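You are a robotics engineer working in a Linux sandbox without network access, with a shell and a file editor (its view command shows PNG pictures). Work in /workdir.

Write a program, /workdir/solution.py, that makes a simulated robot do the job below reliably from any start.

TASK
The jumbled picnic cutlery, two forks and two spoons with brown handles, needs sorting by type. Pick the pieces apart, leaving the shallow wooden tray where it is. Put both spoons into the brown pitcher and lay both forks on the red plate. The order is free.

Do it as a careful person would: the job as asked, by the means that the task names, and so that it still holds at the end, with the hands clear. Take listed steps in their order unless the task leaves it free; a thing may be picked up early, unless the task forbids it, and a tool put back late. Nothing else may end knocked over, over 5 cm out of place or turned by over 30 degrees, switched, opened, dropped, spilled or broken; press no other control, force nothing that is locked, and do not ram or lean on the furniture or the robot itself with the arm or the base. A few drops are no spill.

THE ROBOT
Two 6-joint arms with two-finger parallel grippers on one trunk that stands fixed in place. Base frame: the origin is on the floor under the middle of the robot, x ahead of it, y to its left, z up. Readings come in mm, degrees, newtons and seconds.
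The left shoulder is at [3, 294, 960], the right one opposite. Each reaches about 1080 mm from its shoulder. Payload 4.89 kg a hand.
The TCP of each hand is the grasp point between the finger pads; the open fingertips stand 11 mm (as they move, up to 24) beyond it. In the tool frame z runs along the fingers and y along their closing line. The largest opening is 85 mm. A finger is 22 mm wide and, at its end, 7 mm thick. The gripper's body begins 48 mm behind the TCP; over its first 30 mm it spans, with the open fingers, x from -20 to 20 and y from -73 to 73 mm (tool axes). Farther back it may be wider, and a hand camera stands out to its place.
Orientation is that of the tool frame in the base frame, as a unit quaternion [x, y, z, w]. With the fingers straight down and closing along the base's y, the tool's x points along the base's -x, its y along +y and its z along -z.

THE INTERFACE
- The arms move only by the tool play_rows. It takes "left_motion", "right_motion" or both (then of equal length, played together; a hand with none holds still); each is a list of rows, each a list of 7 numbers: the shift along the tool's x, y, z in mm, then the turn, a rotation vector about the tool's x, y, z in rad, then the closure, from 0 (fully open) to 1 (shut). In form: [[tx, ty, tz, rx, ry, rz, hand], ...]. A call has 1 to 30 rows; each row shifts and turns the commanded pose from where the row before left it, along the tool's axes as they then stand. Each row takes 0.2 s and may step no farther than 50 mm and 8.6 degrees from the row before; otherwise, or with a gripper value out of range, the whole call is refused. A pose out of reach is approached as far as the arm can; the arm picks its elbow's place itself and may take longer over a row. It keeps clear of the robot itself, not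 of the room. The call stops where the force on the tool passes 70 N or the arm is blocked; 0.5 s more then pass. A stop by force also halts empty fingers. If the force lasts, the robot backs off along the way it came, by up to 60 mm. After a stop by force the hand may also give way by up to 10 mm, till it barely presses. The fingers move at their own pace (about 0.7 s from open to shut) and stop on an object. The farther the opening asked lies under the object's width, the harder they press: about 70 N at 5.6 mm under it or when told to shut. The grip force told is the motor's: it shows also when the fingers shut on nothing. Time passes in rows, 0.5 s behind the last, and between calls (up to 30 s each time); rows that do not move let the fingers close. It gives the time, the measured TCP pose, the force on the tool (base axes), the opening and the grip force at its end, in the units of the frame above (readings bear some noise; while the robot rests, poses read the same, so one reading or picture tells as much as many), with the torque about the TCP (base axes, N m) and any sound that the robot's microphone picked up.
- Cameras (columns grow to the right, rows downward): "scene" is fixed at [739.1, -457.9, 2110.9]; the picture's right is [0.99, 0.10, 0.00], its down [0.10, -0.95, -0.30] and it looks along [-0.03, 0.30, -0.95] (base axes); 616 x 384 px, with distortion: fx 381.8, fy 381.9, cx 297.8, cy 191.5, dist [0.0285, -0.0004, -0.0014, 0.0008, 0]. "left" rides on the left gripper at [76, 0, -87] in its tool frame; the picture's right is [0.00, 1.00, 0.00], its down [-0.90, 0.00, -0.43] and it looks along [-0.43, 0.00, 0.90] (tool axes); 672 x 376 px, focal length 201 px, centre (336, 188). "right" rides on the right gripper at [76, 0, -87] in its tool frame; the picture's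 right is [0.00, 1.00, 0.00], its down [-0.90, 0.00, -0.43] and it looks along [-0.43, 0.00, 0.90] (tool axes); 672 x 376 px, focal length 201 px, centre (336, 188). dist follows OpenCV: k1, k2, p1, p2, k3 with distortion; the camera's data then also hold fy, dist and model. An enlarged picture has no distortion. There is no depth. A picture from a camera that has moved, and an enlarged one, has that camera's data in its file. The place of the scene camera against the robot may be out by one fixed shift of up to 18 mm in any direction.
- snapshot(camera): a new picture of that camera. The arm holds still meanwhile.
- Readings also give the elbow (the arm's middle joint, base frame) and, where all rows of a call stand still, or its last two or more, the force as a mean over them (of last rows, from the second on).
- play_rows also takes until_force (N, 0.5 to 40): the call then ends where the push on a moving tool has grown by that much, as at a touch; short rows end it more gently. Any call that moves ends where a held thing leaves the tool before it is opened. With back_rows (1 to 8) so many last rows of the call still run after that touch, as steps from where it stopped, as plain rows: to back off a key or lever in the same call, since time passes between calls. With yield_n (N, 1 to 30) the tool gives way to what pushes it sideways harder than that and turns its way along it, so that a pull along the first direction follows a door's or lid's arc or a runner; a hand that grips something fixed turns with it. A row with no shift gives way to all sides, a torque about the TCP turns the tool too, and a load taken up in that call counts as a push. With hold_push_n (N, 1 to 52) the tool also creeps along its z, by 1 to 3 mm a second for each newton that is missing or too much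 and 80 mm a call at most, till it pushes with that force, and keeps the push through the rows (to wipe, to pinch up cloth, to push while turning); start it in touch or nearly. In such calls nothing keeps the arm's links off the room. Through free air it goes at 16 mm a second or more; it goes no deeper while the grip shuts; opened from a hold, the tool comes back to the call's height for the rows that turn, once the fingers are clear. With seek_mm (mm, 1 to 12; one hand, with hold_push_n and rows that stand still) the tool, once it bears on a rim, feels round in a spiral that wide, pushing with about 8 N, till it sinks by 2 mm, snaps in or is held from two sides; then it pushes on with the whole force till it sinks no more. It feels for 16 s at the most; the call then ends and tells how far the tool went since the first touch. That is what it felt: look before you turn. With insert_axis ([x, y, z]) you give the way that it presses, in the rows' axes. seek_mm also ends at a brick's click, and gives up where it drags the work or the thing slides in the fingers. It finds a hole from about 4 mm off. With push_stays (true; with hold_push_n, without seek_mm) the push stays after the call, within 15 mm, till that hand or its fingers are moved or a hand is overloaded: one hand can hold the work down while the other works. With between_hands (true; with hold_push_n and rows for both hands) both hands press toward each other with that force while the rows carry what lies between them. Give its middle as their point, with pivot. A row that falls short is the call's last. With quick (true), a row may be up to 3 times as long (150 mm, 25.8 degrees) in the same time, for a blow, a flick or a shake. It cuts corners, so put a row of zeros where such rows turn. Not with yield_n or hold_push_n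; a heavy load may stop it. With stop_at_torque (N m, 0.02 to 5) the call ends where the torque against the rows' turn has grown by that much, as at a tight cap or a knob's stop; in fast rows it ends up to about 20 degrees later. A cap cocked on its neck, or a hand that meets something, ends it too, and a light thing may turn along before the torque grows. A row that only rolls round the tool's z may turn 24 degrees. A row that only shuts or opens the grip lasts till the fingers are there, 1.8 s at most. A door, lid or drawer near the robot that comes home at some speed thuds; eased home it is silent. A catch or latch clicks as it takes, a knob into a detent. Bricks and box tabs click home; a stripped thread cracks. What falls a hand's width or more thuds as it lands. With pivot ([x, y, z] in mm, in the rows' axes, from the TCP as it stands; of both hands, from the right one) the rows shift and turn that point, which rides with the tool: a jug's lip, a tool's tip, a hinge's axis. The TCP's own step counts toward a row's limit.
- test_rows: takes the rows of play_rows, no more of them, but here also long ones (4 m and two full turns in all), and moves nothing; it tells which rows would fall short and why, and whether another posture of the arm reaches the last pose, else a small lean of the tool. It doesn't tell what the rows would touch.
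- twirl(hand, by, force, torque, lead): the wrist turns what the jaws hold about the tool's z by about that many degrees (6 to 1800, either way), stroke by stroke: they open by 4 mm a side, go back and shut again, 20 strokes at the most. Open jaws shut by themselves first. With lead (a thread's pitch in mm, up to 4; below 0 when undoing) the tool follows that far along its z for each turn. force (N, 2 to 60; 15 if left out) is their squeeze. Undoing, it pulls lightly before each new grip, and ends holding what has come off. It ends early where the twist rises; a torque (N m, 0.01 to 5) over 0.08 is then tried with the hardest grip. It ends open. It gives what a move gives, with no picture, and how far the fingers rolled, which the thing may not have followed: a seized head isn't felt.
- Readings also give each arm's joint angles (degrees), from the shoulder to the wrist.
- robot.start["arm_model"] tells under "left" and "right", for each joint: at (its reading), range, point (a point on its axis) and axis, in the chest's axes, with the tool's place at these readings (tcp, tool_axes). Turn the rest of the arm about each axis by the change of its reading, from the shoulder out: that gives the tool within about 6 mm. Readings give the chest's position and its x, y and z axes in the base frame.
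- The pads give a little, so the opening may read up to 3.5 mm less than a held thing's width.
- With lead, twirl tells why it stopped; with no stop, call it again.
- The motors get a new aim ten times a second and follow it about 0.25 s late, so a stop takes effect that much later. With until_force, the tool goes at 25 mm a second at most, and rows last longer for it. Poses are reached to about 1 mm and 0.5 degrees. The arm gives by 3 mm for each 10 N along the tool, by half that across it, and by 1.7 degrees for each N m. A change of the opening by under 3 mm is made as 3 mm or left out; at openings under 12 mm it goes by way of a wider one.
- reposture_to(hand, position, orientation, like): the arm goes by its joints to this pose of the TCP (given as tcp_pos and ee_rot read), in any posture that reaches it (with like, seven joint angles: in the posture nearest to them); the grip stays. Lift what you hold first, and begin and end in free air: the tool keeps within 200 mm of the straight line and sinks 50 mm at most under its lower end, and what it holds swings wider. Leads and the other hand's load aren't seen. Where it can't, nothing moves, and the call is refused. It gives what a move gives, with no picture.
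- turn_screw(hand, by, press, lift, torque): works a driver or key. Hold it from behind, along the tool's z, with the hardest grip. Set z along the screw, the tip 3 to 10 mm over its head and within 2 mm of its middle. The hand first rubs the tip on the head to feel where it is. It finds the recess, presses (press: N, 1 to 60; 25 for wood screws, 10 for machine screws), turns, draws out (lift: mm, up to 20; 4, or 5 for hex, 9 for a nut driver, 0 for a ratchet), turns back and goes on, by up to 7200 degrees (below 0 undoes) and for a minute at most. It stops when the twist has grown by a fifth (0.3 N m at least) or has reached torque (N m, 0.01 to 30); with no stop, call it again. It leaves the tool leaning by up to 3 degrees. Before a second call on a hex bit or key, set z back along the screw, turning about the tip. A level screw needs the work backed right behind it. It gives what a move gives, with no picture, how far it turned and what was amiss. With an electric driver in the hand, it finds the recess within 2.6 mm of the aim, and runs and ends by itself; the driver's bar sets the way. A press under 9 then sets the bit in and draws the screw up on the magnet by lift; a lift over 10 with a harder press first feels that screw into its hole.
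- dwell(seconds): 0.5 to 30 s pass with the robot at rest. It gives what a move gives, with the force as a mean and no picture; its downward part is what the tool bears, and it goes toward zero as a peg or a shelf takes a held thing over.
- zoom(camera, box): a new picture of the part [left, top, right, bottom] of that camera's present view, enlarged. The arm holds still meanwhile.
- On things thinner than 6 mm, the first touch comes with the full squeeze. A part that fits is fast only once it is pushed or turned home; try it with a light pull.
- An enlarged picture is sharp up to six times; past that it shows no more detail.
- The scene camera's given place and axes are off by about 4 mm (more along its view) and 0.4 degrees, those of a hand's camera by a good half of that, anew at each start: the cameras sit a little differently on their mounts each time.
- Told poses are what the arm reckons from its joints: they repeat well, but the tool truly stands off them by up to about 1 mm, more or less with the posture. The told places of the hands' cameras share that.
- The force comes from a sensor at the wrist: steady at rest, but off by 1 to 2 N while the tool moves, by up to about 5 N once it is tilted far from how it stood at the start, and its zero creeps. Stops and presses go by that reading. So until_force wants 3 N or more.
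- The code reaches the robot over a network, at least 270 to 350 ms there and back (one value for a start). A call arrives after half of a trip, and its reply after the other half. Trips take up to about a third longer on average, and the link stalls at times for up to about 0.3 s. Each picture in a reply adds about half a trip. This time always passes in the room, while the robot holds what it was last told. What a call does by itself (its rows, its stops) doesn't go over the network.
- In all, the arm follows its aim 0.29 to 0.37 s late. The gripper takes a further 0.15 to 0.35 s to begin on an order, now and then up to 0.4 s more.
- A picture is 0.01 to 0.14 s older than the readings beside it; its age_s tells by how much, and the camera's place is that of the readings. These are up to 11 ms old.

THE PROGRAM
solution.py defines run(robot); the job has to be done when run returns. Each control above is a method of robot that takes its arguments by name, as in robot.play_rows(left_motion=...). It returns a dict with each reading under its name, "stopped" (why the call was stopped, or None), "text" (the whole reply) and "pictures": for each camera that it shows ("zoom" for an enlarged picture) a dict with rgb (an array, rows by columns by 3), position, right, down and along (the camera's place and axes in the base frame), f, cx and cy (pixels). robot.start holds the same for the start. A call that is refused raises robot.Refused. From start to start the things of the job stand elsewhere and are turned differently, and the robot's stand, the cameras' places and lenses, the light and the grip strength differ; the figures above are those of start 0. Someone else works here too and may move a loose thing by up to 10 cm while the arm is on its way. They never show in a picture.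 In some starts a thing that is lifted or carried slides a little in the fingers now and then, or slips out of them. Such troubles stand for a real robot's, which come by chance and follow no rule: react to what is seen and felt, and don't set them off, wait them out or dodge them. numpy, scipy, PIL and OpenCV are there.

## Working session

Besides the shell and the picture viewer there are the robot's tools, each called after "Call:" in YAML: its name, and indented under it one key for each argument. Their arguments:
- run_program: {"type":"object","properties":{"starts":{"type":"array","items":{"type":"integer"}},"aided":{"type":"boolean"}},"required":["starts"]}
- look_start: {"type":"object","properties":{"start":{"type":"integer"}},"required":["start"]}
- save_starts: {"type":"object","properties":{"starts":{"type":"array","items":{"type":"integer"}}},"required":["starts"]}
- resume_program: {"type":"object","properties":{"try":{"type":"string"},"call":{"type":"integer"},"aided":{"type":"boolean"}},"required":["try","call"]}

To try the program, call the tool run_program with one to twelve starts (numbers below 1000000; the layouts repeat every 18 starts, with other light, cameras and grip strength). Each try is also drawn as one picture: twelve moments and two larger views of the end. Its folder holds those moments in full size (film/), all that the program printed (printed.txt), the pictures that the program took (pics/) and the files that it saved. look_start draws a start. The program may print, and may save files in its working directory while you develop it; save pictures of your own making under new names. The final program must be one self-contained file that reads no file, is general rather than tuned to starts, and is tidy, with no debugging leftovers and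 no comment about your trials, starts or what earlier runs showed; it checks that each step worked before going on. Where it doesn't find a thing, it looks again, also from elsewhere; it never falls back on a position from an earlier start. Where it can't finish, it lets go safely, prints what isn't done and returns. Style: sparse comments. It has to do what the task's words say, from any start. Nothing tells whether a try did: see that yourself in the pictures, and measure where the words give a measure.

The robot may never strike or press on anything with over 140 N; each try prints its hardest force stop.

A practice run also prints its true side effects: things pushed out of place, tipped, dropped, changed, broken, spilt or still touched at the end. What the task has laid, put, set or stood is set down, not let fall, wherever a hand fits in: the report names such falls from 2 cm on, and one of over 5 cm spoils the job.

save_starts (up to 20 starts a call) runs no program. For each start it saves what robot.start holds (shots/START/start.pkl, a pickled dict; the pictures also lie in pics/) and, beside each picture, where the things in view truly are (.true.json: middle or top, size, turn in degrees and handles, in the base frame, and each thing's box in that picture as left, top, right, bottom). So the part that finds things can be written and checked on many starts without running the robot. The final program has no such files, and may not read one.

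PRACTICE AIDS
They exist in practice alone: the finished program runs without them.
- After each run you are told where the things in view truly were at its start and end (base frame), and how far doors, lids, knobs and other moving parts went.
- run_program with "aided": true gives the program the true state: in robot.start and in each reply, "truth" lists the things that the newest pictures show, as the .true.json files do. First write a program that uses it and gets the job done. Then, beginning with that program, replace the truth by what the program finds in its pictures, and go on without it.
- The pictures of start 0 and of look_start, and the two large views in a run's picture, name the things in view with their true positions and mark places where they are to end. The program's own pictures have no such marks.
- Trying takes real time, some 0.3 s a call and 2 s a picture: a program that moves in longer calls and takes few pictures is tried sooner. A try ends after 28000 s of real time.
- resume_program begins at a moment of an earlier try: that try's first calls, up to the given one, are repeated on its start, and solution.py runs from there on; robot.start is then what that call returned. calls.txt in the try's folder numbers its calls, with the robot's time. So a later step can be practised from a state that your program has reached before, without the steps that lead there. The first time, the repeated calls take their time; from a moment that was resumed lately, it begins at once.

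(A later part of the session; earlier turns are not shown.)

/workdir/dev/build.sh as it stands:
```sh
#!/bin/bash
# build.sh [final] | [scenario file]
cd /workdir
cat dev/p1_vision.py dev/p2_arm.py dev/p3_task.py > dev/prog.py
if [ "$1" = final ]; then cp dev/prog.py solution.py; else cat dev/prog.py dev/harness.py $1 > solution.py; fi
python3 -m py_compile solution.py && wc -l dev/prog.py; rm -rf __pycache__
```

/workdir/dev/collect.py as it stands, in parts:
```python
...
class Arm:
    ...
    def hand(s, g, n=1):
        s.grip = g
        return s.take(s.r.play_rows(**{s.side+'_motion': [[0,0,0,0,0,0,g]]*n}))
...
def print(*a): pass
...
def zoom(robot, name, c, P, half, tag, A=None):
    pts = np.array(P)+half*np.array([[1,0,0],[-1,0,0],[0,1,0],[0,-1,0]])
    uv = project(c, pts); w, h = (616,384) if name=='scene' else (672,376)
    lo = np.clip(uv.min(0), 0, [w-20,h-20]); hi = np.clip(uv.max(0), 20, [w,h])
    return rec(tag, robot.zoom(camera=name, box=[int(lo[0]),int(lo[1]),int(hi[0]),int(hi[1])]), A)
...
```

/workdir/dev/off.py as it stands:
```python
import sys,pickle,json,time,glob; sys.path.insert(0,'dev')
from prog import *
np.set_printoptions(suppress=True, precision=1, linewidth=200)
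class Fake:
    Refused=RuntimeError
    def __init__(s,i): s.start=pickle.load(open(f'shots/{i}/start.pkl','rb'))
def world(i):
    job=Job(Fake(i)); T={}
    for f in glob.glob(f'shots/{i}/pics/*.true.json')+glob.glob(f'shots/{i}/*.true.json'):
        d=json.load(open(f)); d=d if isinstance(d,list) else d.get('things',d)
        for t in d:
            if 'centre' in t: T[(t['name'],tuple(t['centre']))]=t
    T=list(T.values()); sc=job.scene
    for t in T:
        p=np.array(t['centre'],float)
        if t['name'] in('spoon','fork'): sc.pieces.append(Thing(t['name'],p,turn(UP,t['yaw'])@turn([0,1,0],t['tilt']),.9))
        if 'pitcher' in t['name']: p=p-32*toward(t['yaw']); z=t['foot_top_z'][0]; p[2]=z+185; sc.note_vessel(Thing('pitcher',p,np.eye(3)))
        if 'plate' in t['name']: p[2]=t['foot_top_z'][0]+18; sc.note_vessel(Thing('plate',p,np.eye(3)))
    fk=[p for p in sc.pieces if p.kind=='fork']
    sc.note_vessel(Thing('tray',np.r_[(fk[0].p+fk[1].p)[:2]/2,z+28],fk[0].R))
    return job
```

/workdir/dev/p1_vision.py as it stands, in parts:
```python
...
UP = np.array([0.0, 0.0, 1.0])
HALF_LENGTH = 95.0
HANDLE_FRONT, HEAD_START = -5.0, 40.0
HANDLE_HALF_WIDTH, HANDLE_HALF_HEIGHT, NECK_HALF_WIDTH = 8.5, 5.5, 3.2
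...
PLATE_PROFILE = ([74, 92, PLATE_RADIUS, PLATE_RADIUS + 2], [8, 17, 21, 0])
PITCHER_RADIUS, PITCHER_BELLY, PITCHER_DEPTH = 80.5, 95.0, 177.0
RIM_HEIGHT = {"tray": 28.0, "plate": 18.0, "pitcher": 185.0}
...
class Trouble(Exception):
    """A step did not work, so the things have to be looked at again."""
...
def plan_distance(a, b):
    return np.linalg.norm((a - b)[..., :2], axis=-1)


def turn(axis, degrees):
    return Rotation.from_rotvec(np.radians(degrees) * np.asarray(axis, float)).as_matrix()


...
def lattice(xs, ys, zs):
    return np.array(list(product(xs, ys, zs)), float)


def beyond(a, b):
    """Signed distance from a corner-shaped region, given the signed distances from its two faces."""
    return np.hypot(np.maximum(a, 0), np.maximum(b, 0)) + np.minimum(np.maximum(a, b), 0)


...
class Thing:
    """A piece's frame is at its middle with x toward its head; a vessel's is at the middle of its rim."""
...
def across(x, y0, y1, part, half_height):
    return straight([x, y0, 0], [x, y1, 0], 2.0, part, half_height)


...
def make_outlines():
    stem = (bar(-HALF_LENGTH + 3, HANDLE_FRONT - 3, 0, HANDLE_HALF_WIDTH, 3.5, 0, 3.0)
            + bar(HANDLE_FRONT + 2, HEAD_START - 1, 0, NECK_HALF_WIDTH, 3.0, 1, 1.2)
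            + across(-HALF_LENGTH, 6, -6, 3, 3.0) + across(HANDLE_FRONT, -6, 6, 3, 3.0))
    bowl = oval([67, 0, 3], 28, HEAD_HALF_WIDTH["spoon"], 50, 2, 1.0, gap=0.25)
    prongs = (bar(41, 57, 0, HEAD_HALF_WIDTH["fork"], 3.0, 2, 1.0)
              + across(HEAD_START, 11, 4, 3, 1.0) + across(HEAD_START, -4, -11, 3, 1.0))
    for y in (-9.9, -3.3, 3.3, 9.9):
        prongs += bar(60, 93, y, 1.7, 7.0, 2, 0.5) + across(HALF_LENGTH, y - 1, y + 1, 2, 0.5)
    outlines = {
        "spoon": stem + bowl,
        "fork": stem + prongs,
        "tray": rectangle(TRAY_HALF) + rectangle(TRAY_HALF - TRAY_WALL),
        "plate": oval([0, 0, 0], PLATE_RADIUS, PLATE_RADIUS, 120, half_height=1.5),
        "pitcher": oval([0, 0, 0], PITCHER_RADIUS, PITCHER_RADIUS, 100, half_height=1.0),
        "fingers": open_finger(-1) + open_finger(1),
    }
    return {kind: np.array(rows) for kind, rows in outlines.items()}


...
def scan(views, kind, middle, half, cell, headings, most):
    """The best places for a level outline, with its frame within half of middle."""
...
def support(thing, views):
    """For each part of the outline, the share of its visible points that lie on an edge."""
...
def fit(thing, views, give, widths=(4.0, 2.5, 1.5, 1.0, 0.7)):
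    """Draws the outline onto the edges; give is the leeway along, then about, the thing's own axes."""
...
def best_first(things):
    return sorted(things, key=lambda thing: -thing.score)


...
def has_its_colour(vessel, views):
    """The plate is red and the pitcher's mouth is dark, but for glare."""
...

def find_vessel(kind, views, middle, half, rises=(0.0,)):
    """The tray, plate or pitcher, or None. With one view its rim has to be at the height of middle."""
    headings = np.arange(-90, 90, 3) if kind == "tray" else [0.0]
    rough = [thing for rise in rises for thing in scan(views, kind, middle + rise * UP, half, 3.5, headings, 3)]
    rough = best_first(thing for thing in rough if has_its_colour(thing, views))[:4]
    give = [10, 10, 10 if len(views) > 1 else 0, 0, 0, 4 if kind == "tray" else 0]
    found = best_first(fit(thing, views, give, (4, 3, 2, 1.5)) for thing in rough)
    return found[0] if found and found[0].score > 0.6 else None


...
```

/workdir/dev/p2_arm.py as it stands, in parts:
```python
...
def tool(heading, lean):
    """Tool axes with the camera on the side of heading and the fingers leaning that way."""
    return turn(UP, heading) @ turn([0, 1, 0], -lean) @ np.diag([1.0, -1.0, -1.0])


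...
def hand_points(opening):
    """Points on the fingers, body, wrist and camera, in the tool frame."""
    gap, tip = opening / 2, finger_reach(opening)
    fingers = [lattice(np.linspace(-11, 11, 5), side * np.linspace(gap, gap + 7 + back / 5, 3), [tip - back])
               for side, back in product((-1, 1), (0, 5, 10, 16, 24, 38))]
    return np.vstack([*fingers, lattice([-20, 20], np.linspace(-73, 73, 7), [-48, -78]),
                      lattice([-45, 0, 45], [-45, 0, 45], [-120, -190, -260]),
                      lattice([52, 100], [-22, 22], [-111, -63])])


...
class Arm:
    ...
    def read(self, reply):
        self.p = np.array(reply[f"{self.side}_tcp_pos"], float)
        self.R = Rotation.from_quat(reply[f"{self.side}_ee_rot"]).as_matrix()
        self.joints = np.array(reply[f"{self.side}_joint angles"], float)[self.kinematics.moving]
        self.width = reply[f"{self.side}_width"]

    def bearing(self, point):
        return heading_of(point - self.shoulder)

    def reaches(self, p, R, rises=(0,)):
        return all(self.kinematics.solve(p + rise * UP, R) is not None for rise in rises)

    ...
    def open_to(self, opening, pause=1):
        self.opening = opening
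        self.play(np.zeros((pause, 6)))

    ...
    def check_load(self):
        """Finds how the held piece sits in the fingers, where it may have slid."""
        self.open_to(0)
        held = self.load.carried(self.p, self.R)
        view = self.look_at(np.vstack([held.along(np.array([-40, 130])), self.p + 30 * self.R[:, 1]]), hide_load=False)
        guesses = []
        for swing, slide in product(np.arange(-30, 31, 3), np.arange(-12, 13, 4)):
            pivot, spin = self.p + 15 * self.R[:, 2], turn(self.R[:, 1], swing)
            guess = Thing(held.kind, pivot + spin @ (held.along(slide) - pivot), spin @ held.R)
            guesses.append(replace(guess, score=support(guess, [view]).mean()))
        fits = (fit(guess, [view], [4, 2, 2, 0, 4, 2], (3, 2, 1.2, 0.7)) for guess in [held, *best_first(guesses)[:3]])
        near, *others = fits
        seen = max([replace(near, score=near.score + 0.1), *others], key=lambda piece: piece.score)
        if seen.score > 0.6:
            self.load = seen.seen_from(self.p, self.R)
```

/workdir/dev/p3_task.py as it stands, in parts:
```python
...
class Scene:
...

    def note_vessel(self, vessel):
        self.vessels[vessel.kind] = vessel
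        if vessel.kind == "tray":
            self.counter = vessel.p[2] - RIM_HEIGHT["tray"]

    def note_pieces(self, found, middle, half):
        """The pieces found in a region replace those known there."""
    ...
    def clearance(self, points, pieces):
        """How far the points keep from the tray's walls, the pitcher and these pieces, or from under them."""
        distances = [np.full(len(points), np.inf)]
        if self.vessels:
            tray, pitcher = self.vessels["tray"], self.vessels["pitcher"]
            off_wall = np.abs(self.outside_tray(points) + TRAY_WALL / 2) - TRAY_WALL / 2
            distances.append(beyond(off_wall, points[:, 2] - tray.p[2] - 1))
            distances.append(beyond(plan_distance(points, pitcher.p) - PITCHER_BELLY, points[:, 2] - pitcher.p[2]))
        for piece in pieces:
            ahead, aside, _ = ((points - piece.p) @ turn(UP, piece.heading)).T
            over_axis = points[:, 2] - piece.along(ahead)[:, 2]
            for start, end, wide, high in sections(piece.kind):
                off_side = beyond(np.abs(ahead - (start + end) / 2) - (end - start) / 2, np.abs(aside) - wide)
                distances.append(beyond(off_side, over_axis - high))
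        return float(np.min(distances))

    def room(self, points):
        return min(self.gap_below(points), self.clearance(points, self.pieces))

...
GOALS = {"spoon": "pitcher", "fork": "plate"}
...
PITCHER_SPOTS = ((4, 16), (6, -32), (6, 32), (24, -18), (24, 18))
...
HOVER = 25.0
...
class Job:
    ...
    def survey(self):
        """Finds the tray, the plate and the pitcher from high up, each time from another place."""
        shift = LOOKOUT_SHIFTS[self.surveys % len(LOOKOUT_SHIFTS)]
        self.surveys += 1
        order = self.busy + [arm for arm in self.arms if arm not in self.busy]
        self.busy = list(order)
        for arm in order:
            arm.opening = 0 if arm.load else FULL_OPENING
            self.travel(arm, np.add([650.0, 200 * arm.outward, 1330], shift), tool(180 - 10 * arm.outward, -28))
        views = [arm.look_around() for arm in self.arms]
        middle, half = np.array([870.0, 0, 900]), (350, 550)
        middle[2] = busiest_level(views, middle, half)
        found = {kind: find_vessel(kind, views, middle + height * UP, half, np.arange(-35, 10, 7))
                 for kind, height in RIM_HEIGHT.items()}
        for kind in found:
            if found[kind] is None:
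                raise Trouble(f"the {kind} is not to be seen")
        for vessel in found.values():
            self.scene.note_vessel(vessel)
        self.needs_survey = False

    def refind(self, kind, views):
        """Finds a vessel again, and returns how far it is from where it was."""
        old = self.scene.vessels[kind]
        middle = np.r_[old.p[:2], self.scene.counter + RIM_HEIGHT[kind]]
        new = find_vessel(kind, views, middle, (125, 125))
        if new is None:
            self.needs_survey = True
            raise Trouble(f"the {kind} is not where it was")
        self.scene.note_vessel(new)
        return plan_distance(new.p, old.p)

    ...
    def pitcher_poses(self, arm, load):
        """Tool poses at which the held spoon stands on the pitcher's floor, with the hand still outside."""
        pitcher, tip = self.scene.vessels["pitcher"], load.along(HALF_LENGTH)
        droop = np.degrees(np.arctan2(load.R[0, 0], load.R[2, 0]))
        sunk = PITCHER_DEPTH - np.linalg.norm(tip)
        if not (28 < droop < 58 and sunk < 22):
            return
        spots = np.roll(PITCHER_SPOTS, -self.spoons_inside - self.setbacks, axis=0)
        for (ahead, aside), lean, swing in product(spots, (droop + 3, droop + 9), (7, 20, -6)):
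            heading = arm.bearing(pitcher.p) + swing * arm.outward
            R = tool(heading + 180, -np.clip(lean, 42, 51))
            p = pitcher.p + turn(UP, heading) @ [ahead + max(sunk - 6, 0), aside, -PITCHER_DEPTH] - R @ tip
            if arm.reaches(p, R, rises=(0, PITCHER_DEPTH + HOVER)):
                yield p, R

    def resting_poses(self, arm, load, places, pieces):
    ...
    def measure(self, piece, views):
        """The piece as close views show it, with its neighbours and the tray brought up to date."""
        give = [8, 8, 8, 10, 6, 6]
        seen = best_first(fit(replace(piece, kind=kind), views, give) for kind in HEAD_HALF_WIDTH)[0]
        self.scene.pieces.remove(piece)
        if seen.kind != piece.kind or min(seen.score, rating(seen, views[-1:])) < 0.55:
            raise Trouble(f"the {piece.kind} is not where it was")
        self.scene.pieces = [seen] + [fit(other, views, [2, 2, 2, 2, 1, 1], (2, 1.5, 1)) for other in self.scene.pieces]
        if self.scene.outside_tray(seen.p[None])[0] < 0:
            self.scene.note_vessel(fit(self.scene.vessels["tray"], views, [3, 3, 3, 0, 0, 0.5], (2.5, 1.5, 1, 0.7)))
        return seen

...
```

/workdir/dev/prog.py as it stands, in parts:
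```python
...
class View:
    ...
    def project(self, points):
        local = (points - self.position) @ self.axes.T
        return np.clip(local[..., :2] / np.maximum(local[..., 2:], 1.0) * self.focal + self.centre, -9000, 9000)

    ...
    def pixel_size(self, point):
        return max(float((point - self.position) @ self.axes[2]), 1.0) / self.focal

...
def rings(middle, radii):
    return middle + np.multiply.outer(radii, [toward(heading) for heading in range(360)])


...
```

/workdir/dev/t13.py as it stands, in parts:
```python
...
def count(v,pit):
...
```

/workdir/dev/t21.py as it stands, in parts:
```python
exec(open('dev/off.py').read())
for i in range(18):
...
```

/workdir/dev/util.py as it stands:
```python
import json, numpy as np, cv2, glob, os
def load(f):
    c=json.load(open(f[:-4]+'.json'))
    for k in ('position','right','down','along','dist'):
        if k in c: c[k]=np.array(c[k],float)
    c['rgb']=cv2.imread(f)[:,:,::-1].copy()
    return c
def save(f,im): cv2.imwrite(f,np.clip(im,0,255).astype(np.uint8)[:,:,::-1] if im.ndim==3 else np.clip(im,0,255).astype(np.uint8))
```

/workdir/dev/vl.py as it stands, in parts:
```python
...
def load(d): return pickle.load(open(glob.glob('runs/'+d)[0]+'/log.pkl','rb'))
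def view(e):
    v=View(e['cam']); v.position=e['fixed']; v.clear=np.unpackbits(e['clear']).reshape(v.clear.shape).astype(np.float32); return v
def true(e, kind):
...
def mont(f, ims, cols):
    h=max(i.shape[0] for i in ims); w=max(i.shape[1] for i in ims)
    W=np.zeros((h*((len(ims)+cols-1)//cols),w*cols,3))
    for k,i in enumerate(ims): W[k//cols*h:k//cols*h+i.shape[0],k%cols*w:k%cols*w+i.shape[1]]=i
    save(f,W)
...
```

```bash
cd /workdir && python3 - <<'EOF'
import re
def sub(f,a,b):
    s=open(f).read(); assert s.count(a)==1,(f,a,s.count(a)); open(f,'w').write(s.replace(a,b))
v,a,t='dev/p1_vision.py','dev/p2_arm.py','dev/p3_task.py'
sub(v,'''+ across(-HALF_LENGTH, 6, -6, 3, 3.0) + across(HANDLE_FRONT, -6, 6, 3, 3.0))''','''+ across(-HALF_LENGTH, 5, -5, 3, HANDLE_HALF_HEIGHT) + across(HANDLE_FRONT, -5, 5, 3, HANDLE_HALF_HEIGHT))''')
sub(v,'''def find_vessel(kind, views, middle, half, rises=(0.0,)):
    """The tray, plate or pitcher, or None. With one view its rim has to be at the height of middle."""
    headings = np.arange(-90, 90, 3) if kind == "tray" else [0.0]
    rough = [thing for rise in rises for thing in scan(views, kind, middle + rise * UP, half, 3.5, headings, 3)]
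    rough = best_first(thing for thing in rough if has_its_colour(thing, views))[:4]
    give = [10, 10, 10 if len(views) > 1 else 0, 0, 0, 4 if kind == "tray" else 0]
''','''def find_vessel(kind, views, counter, half, rises=(0.0,)):
    """The tray, plate or pitcher near a point on the counter, or None. Rises are tried where its height is unsure."""
    headings = np.arange(-90, 90, 3) if kind == "tray" else [0.0]
    middles = (counter + (RIM_HEIGHT[kind] + rise) * UP for rise in rises)
    rough = [thing for middle in middles for thing in scan(views, kind, middle, half, 3.5, headings, 3)]
    rough = best_first(thing for thing in rough if has_its_colour(thing, views))[:4]
    give = [10, 10, 10 if len(rises) > 1 else 0, 0, 0, 4 if kind == "tray" else 0]
''')
sub(v,'''PITCHER_RADIUS, PITCHER_BELLY, PITCHER_DEPTH = 80.5, 95.0, 177.0''','''PITCHER_RADIUS, PITCHER_NECK, PITCHER_BELLY, PITCHER_DEPTH = 80.5, 62.0, 90.0, 177.0''')
sub(t,'''    def note_vessel(self, vessel):
        self.vessels[vessel.kind] = vessel
        if vessel.kind == "tray":
            self.counter = vessel.p[2] - RIM_HEIGHT["tray"]

''','')
sub(t,'''        found = {kind: find_vessel(kind, views, middle + height * UP, half, np.arange(-35, 10, 7))
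                 for kind, height in RIM_HEIGHT.items()}
        for kind in found:
            if found[kind] is None:
                raise Trouble(f"the {kind} is not to be seen")
        for vessel in found.values():
            self.scene.note_vessel(vessel)
        self.needs_survey = False
''','''        found = {kind: find_vessel(kind, views, middle, half, np.arange(-35, 10, 7)) for kind in GOALS.values()}
        if not all(found.values()):
            raise Trouble("the pitcher or the plate is not to be seen")
        middle[2] = np.mean([vessel.p[2] - RIM_HEIGHT[kind] for kind, vessel in found.items()])
        found["tray"] = find_vessel("tray", views, middle, half)
        if not found["tray"]:
            raise Trouble("the tray is not to be seen")
        self.scene.counter, self.scene.vessels = middle[2], found
        self.needs_survey = False
''')
sub(t,'''        middle = np.r_[old.p[:2], self.scene.counter + RIM_HEIGHT[kind]]
        new = find_vessel(kind, views, middle, (125, 125))
''','''        new = find_vessel(kind, views, np.r_[old.p[:2], self.scene.counter], (125, 125))
''')
sub(t,'''        self.scene.note_vessel(new)
''','''        self.scene.vessels[kind] = new
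''')
sub(t,'''            self.scene.note_vessel(fit(self.scene.vessels["tray"], views, [3, 3, 3, 0, 0, 0.5], (2.5, 1.5, 1, 0.7)))
''','''            tray = fit(self.scene.vessels["tray"], views, [3, 3, 1, 0, 0, 0.5], (2.5, 1.5, 1, 0.7))
            self.scene.vessels["tray"], self.scene.counter = tray, tray.p[2] - RIM_HEIGHT["tray"]
''')
sub(t,'''            distances.append(beyond(plan_distance(points, pitcher.p) - PITCHER_BELLY, points[:, 2] - pitcher.p[2]))
''','''            distances.append(beyond(plan_distance(points, pitcher.p) - PITCHER_BELLY - 5, points[:, 2] - pitcher.p[2]))
''')
sub(t,'''    def room(self, points):''','''    def pitcher_gap(self, points):
        """How far the points keep from the pitcher's wall, inside it or out."""
        pitcher = self.vessels["pitcher"]
        radii = plan_distance(points, pitcher.p)
        return float(beyond(np.maximum(PITCHER_NECK - radii, radii - PITCHER_BELLY), points[:, 2] - pitcher.p[2]).min())

    def room(self, points):''')
sub(t,'''        """Tool poses at which the held spoon stands on the pitcher's floor, with the hand still outside."""
        pitcher, tip = self.scene.vessels["pitcher"], load.along(HALF_LENGTH)
        droop = np.degrees(np.arctan2(load.R[0, 0], load.R[2, 0]))
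        sunk = PITCHER_DEPTH - np.linalg.norm(tip)
        if not (28 < droop < 58 and sunk < 22):
            return
        spots = np.roll(PITCHER_SPOTS, -self.spoons_inside - self.setbacks, axis=0)
        for (ahead, aside), lean, swing in product(spots, (droop + 3, droop + 9), (7, 20, -6)):
            heading = arm.bearing(pitcher.p) + swing * arm.outward
            R = tool(heading + 180, -np.clip(lean, 42, 51))
            p = pitcher.p + turn(UP, heading) @ [ahead + max(sunk - 6, 0), aside, -PITCHER_DEPTH] - R @ tip
            if arm.reaches(p, R, rises=(0, PITCHER_DEPTH + HOVER)):
                yield p, R
''','''        """Tool poses at which the held spoon stands on the pitcher's floor, with the hand clear of its wall."""
        pitcher, tip = self.scene.vessels["pitcher"], load.along(HALF_LENGTH)
        droop = np.degrees(np.arctan2(load.R[0, 0], load.R[2, 0]))
        spots = np.roll(PITCHER_SPOTS, -self.spoons_inside - self.setbacks, axis=0)
        for slant, (ahead, aside), swing in product((0, 6, -6, 12, -12, 18), spots, (7, 20, -6)):
            heading = arm.bearing(pitcher.p) + swing * arm.outward
            R = tool(heading + 180, -droop - slant)
            p = pitcher.p + turn(UP, heading) @ [ahead + 1.2 * slant, aside, -PITCHER_DEPTH] - R @ tip
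            clear = self.scene.pitcher_gap(p + hand_points(30) @ R.T) > 7
            if clear and arm.reaches(p, R, rises=(0, PITCHER_DEPTH + HOVER)):
                yield p, R
''')
sub(a,'''lattice([-20, 20], np.linspace(-73, 73, 7), [-48, -78]),''','''lattice([-20, 20], np.linspace(-73, 73, 7), [-48, -63, -78]),
                      lattice([-15, 15], [-gap - 22, gap + 22], [tip - 50, tip - 60]),''')
sub(a,'''lattice([52, 100], [-22, 22], [-111, -63])])''','''lattice([52, 76, 100], [-22, 0, 22], [-111, -63])])''')
sub(a,'''        fits = (fit(guess, [view], [4, 2, 2, 0, 4, 2], (3, 2, 1.2, 0.7)) for guess in [held, *best_first(guesses)[:3]])
        near, *others = fits
        seen = max([replace(near, score=near.score + 0.1), *others], key=lambda piece: piece.score)
        if seen.score > 0.6:
''','''        fits = (fit(guess, [view], [4, 2, 2, 0, 4, 2], (3, 2, 1.2, 0.7)) for guess in [held, *best_first(guesses)[:3]])
        near, *others = (replace(piece, score=support(piece, [view])[1:].mean()) for piece in fits)
        seen = best_first([replace(near, score=near.score + 0.05), *others])[0]
        if seen.score > 0.7:
''')
s=open('dev/off.py').read().replace("sc.note_vessel(Thing('pitcher',p,np.eye(3)))","sc.vessels['pitcher']=Thing('pitcher',p,np.eye(3)); sc.counter=z").replace("sc.note_vessel(Thing('plate',p,np.eye(3)))","sc.vessels['plate']=Thing('plate',p,np.eye(3))").replace("sc.note_vessel(Thing('tray',np.r_[(fk[0].p+fk[1].p)[:2]/2,z+28],fk[0].R))","sc.vessels['tray']=Thing('tray',np.r_[(fk[0].p+fk[1].p)[:2]/2,z+28],fk[0].R)")
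open('dev/off.py','w').write(s)
EOF
dev/build.sh; cat > dev/t22.py <<'EOF'
exec(open('dev/off.py').read())
# feasibility against droop
def held(droop,along):
    R=turn([0,1,0],-(90-droop))@turn([1,0,0],180)
    c=np.array([-3,0,18.])
    return Thing('spoon',c-along*R[:,0],R)
print(held(41,-62).p, held(41,-62).R)
for i in (0,2,5,9,13,17):
    job=world(i); arm=job.arms[0]; P=job.scene.vessels['pitcher'].p
    for along in (-72,-62,-52,-42):
        out=[]
        for droop in range(11,72,6):
            r=next(job.pitcher_poses(arm,held(droop,along)),None)
            out.append('%d:%s'%(droop,'  -   ' if r is None else '%+3d/%2d'%(round(np.degrees(np.arccos(-r[1][2,2]))-droop),job.scene.pitcher_gap(r[0]+hand_points(30)@r[1].T))))
        print(i,along,*out)
EOF
python3 dev/t22.py
```

```text
1121 dev/prog.py
[37.7  0.  64.8] [[ 0.7 -0.   0.8]
 [ 0.  -1.  -0. ]
 [ 0.8  0.  -0.7]]
0 -72 11:  -    17:  -    23:  -    29:  -    35:  -    41:  -    47:  -    53:  -    59:  -    65:  -    71:  -   
0 -62 11:  -    17:  -    23:  -    29:  -    35:  -    41:  -    47:  -    53:  -    59:  -    65:  -    71:  -   
0 -52 11:  -    17:  -    23:  -    29:  -    35:  -    41:  -    47:  -    53:  -    59:  -    65:  -    71:  -   
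0 -42 11:  -    17:  -    23:  -    29:  -    35:  -    41:  -    47:  -    53:  -    59:  -    65:  -    71:  -   
2 -72 11:  -    17:+12/11 23: +6/11 29: +0/15 35: +0/12 41: +0/10 47: -6/ 8 53:  -    59:  -    65:  -    71:  -   
2 -62 11:  -    17:  -    23: +6/ 9 29: +0/10 35: -6/10 41:-12/ 9 47:  -    53:  -    59:  -    65:  -    71:  -   
2 -52 11:  -    17:  -    23:  -    29:  -    35:  -    41:  -    47:  -    53:  -    59:  -    65:  -    71:  -   
2 -42 11:  -    17:  -    23:  -    29:  -    35:  -    41:  -    47:  -    53:  -    59:  -    65:  -    71:  -   
5 -72 11:  -    17:  -    23:  -    29: +6/ 8 35: +6/ 9 41: +0/10 47: -6/ 8 53:  -    59:  -    65:  -    71:  -   
5 -62 11:  -    17:  -    23:  -    29:  -    35:  -    41:  -    47:  -    53:  -    59:  -    65:  -    71:  -   
5 -52 11:  -    17:  -    23:  -    29:  -    35:  -    41:  -    47:  -    53:  -    59:  -    65:  -    71:  -   
5 -42 11:  -    17:  -    23:  -    29:  -    35:  -    41:  -    47:  -    53:  -    59:  -    65:  -    71:  -   
9 -72 11:+12/14 17: +6/11 23: +0/16 29: +0/15 35: +0/12 41: +0/10 47: -6/ 8 53:  -    59:  -    65:  -    71:  -   
9 -62 11:+12/10 17: +6/ 7 23: +0/12 29: +0/10 35: -6/10 41:-12/ 9 47:  -    53:  -    59:  -    65:  -    71:  -   
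9 -52 11:  -    17:  -    23: +0/ 7 29:  -    35:-12/ 7 41:  -    47:  -    53:  -    59:  -    65:  -    71:  -   
9 -42 11:  -    17:  -    23:  -    29:  -    35:  -    41:  -    47:  -    53:  -    59:  -    65:  -    71:  -   
13 -72 11:  -    17:  -    23:  -    29:  -    35:  -    41:  -    47:  -    53:  -    59:  -    65:  -    71:  -   
13 -62 11:  -    17:  -    23:  -    29:  -    35:  -    41:  -    47:  -    53:  -    59:  -    65:  -    71:  -   
13 -52 11:  -    17:  -    23:  -    29:  -    35:  -    41:  -    47:  -    53:  -    59:  -    65:  -    71:  -   
13 -42 11:  -    17:  -    23:  -    29:  -    35:  -    41:  -    47:  -    53:  -    59:  -    65:  -    71:  -   
17 -72 11:  -    17:  -    23:  -    29:  -    35:  -    41:  -    47:  -    53:  -    59:  -    65:  -    71:  -   
17 -62 11:  -    17:  -    23:  -    29:  -    35:  -    41:  -    47:  -    53:  -    59:  -    65:  -    71:  -   
17 -52 11:  -    17:  -    23:  -    29:  -    35:  -    41:  -    47:  -    53:  -    59:  -    65:  -    71:  -   
17 -42 11:  -    17:  -    23:  -    29:  -    35:  -    41:  -    47:  -    53:  -    59:  -    65:  -    71:  -   
```

```bash
cd /workdir && ls runs/008_start2/film; cat > dev/t23.py <<'EOF'
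exec(open('dev/vl.py').read())
L=load('008_start2')
ims=[]
for i in (0,17,18,19):
    e=L[i]; v=view(e); P=true(e,'pitcher')[0]
    u=v.project(P.p-90*UP); r=150/v.pixel_size(P.p)
    im=cv2.resize(v.rgb,None,fx=3,fy=3,interpolation=cv2.INTER_CUBIC)
    for z,rad in ((0,80.5),(-25,68),(-110,89),(-185,65)):
        for q in v.project(rings(P.p+z*UP,[rad])[0][::4])*3: cv2.circle(im,tuple(q.astype(int)),1,(0,255,0),-1)
    x0,y0=np.maximum((u-r)*3,0).astype(int); x1,y1=((u+r)*3).astype(int)
    im=im[y0:y1,x0:x1]; s=600/max(im.shape[:2]); ims.append(cv2.resize(im,None,fx=s,fy=s))
mont('tmp.png',ims,2)
EOF
python3 dev/t23.py
```

```text
00_0s.png
01_19s.png
02_46s.png
03_66s.png
04_88s.png
05_108s.png
06_134s.png
07_160s.png
08_194s.png
09_228s.png
10_272s.png
11_305s.png
```

View /workdir/tmp.png

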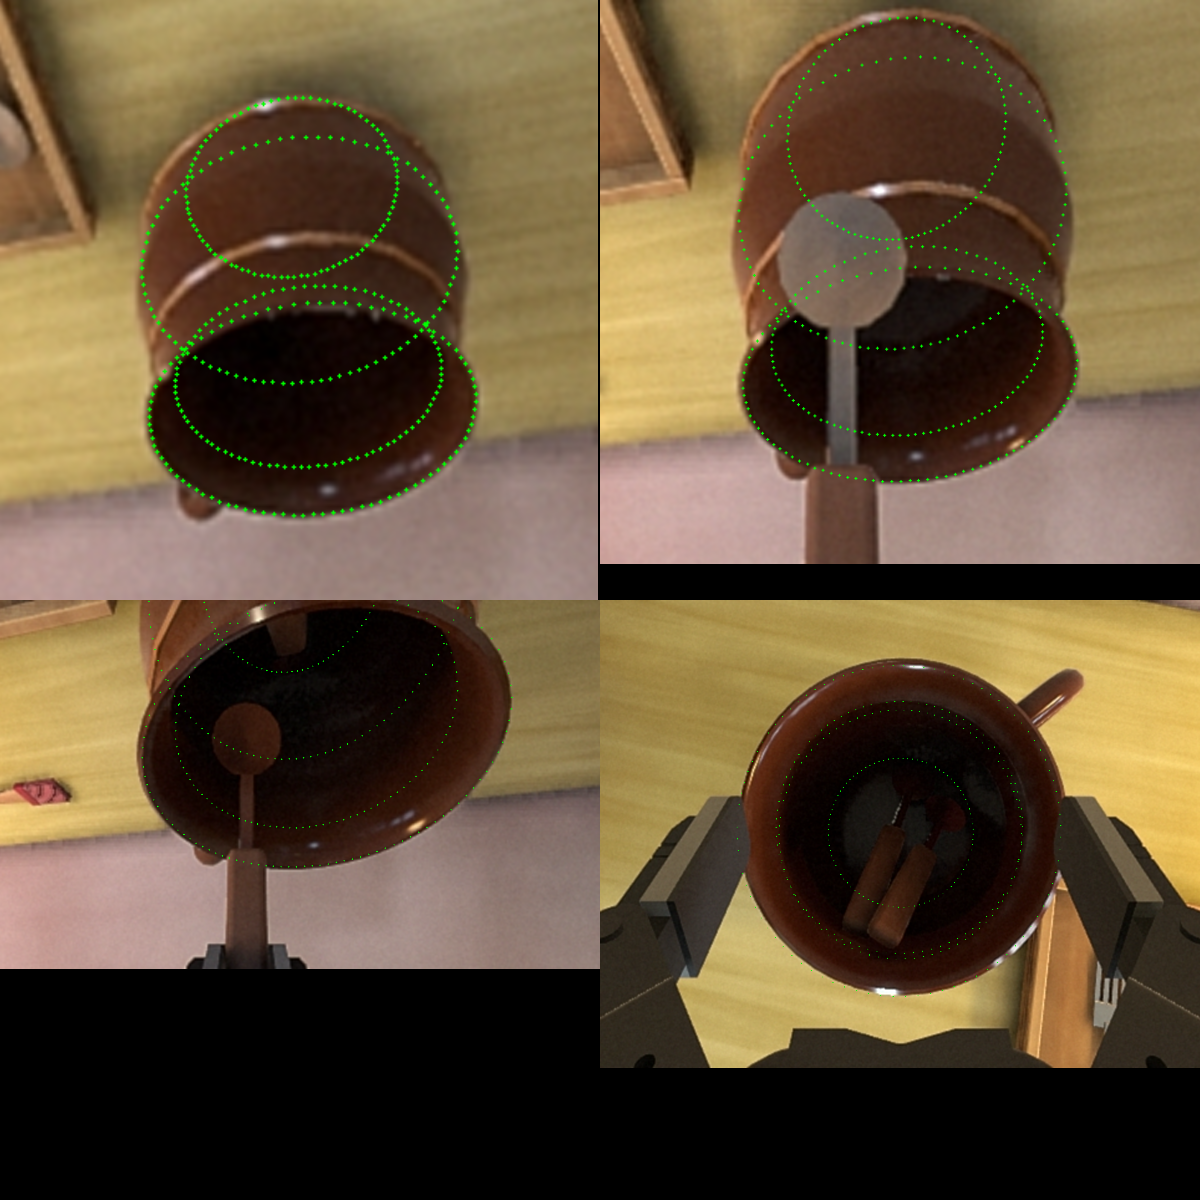

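View /workdir/runs/008_start2/film.png

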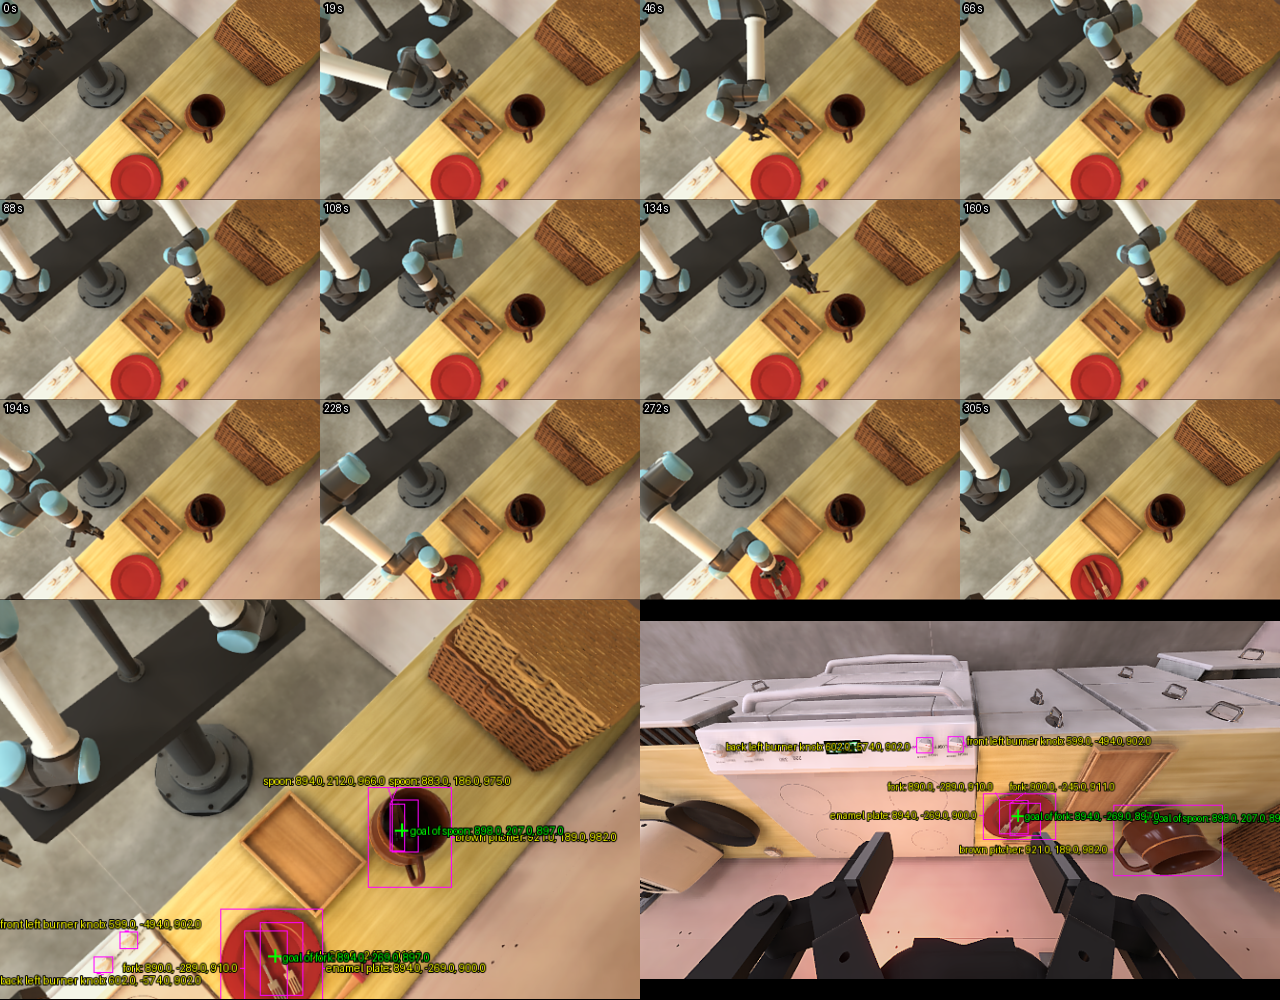

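```bash
cd /workdir && cat > dev/t24.py <<'EOF'
exec(open('dev/vl.py').read())
ims=[]
for f,(x,y) in (('08_194s',(.24,.62)),('03_66s',(.53,.38)),('02_46s',(.33,.6)),('07_160s',(.63,.5))):
    im=cv2.imread(f'runs/008_start2/film/{f}.png')[:,:,::-1]; h,w=im.shape[:2]; r=w//9
    im=im[int(y*h)-r:int(y*h)+r,int(x*w)-r:int(x*w)+r]; ims.append(cv2.resize(im,(500,500),interpolation=cv2.INTER_CUBIC)*1.5)
print(h,w)
mont('tmp.png',ims,2)
EOF
python3 dev/t24.py
```

```text
400 640
```

View /workdir/tmp.png

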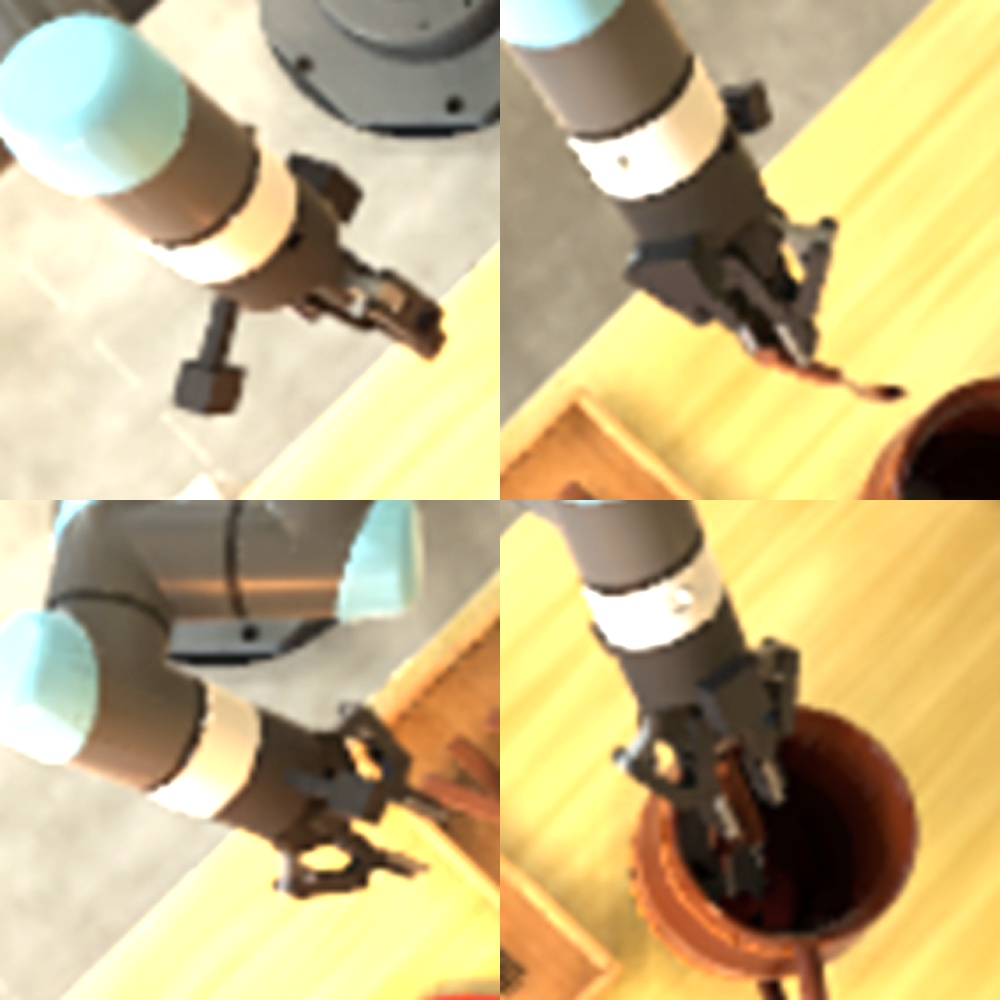

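```bash
cd /workdir && cat > dev/s_hand.py <<'EOF'
def scenario(robot):
    cam = robot.start['pictures']['scene']; job = Job(robot); arm = job.arms[1]
    along = np.array(cam['along']); c = np.array(cam['position']) + 750*along
    out = []
    z = np.cross(np.cross(along, [1, 0.2, 0]), along); z /= np.linalg.norm(z)
    for k, y in enumerate((along, np.cross(z, along))):
        R = np.array([np.cross(y, z), y, z]).T
        rep = robot.reposture_to(hand='right', position=list(map(float, c + 70*z)), orientation=list(map(float, Rotation.from_matrix(R).as_quat())))
        arm.read(rep); arm.open_to(29, pause=4)
        pic = robot.zoom(camera='scene', box=[int(cam['cx']-90), int(cam['cy']-56), int(cam['cx']+90), int(cam['cy']+56)])['pictures']['zoom']
        out.append((pic, arm.p, arm.R, arm.width))
    pickle.dump(out, open('hand.pkl', 'wb'))
EOF
dev/build.sh dev/s_hand.py
```

```text
1121 dev/prog.py
```

Call:
run_program:
  starts: [0]
  aided: true

```text
start 0: the program ran to its end; ended at 16 s after 6 calls; force stops 0; side effects: none; picture: runs/009_start0/film.png
truly, at the start (base frame, mm): spoon middle [824.0, -67.0, 918.0], turned 21.0 degrees; brown pitcher middle [1015.0, 90.0, 985.0], turned -43.0 degrees; spoon middle [820.0, -136.0, 918.0], turned 22.0 degrees; fork middle [824.0, -66.0, 908.0], turned -3.0 degrees; enamel plate middle [878.0, -399.0, 903.0], turned -166.0 degrees; fork middle [820.0, -136.0, 908.0], turned -3.0 degrees
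truly, at the end (base frame, mm): spoon middle [824.0, -67.0, 918.0], turned 21.0 degrees; brown pitcher middle [1015.0, 90.0, 985.0], turned -43.0 degrees; spoon middle [820.0, -136.0, 918.0], turned 22.0 degrees; fork middle [824.0, -66.0, 908.0], turned -3.0 degrees; enamel plate middle [878.0, -399.0, 903.0], turned -166.0 degrees; fork middle [820.0, -136.0, 908.0], turned -3.0 degrees
```

```bash
cd /workdir && cat > dev/t25.py <<'EOF'
exec(open('dev/vl.py').read())
ims=[]
for k,(pic,p,R,w) in enumerate(pickle.load(open('runs/009_start0/hand.pkl','rb'))):
    v=View(pic); im=cv2.resize(np.clip((v.rgb/255)**0.6*255,0,255),None,fx=1.8,fy=1.8,interpolation=cv2.INTER_CUBIC)
    for z in range(-200,41,20):
        for x in range(-100,101,20):
            q=v.project(p+R@([x,0,z] if k==0 else [0,x,z]))*1.8
            cv2.circle(im,tuple(q.astype(int)),2 if (x and z) else 4,(0,255,0),-1)
    for q in v.project(p+hand_points(w)@R.T)*1.8: cv2.circle(im,tuple(q.astype(int)),1,(255,0,0),-1)
    ims.append(im)
mont('tmp.png',ims,1)
EOF
python3 dev/t25.py
```

```text
(no output)
```

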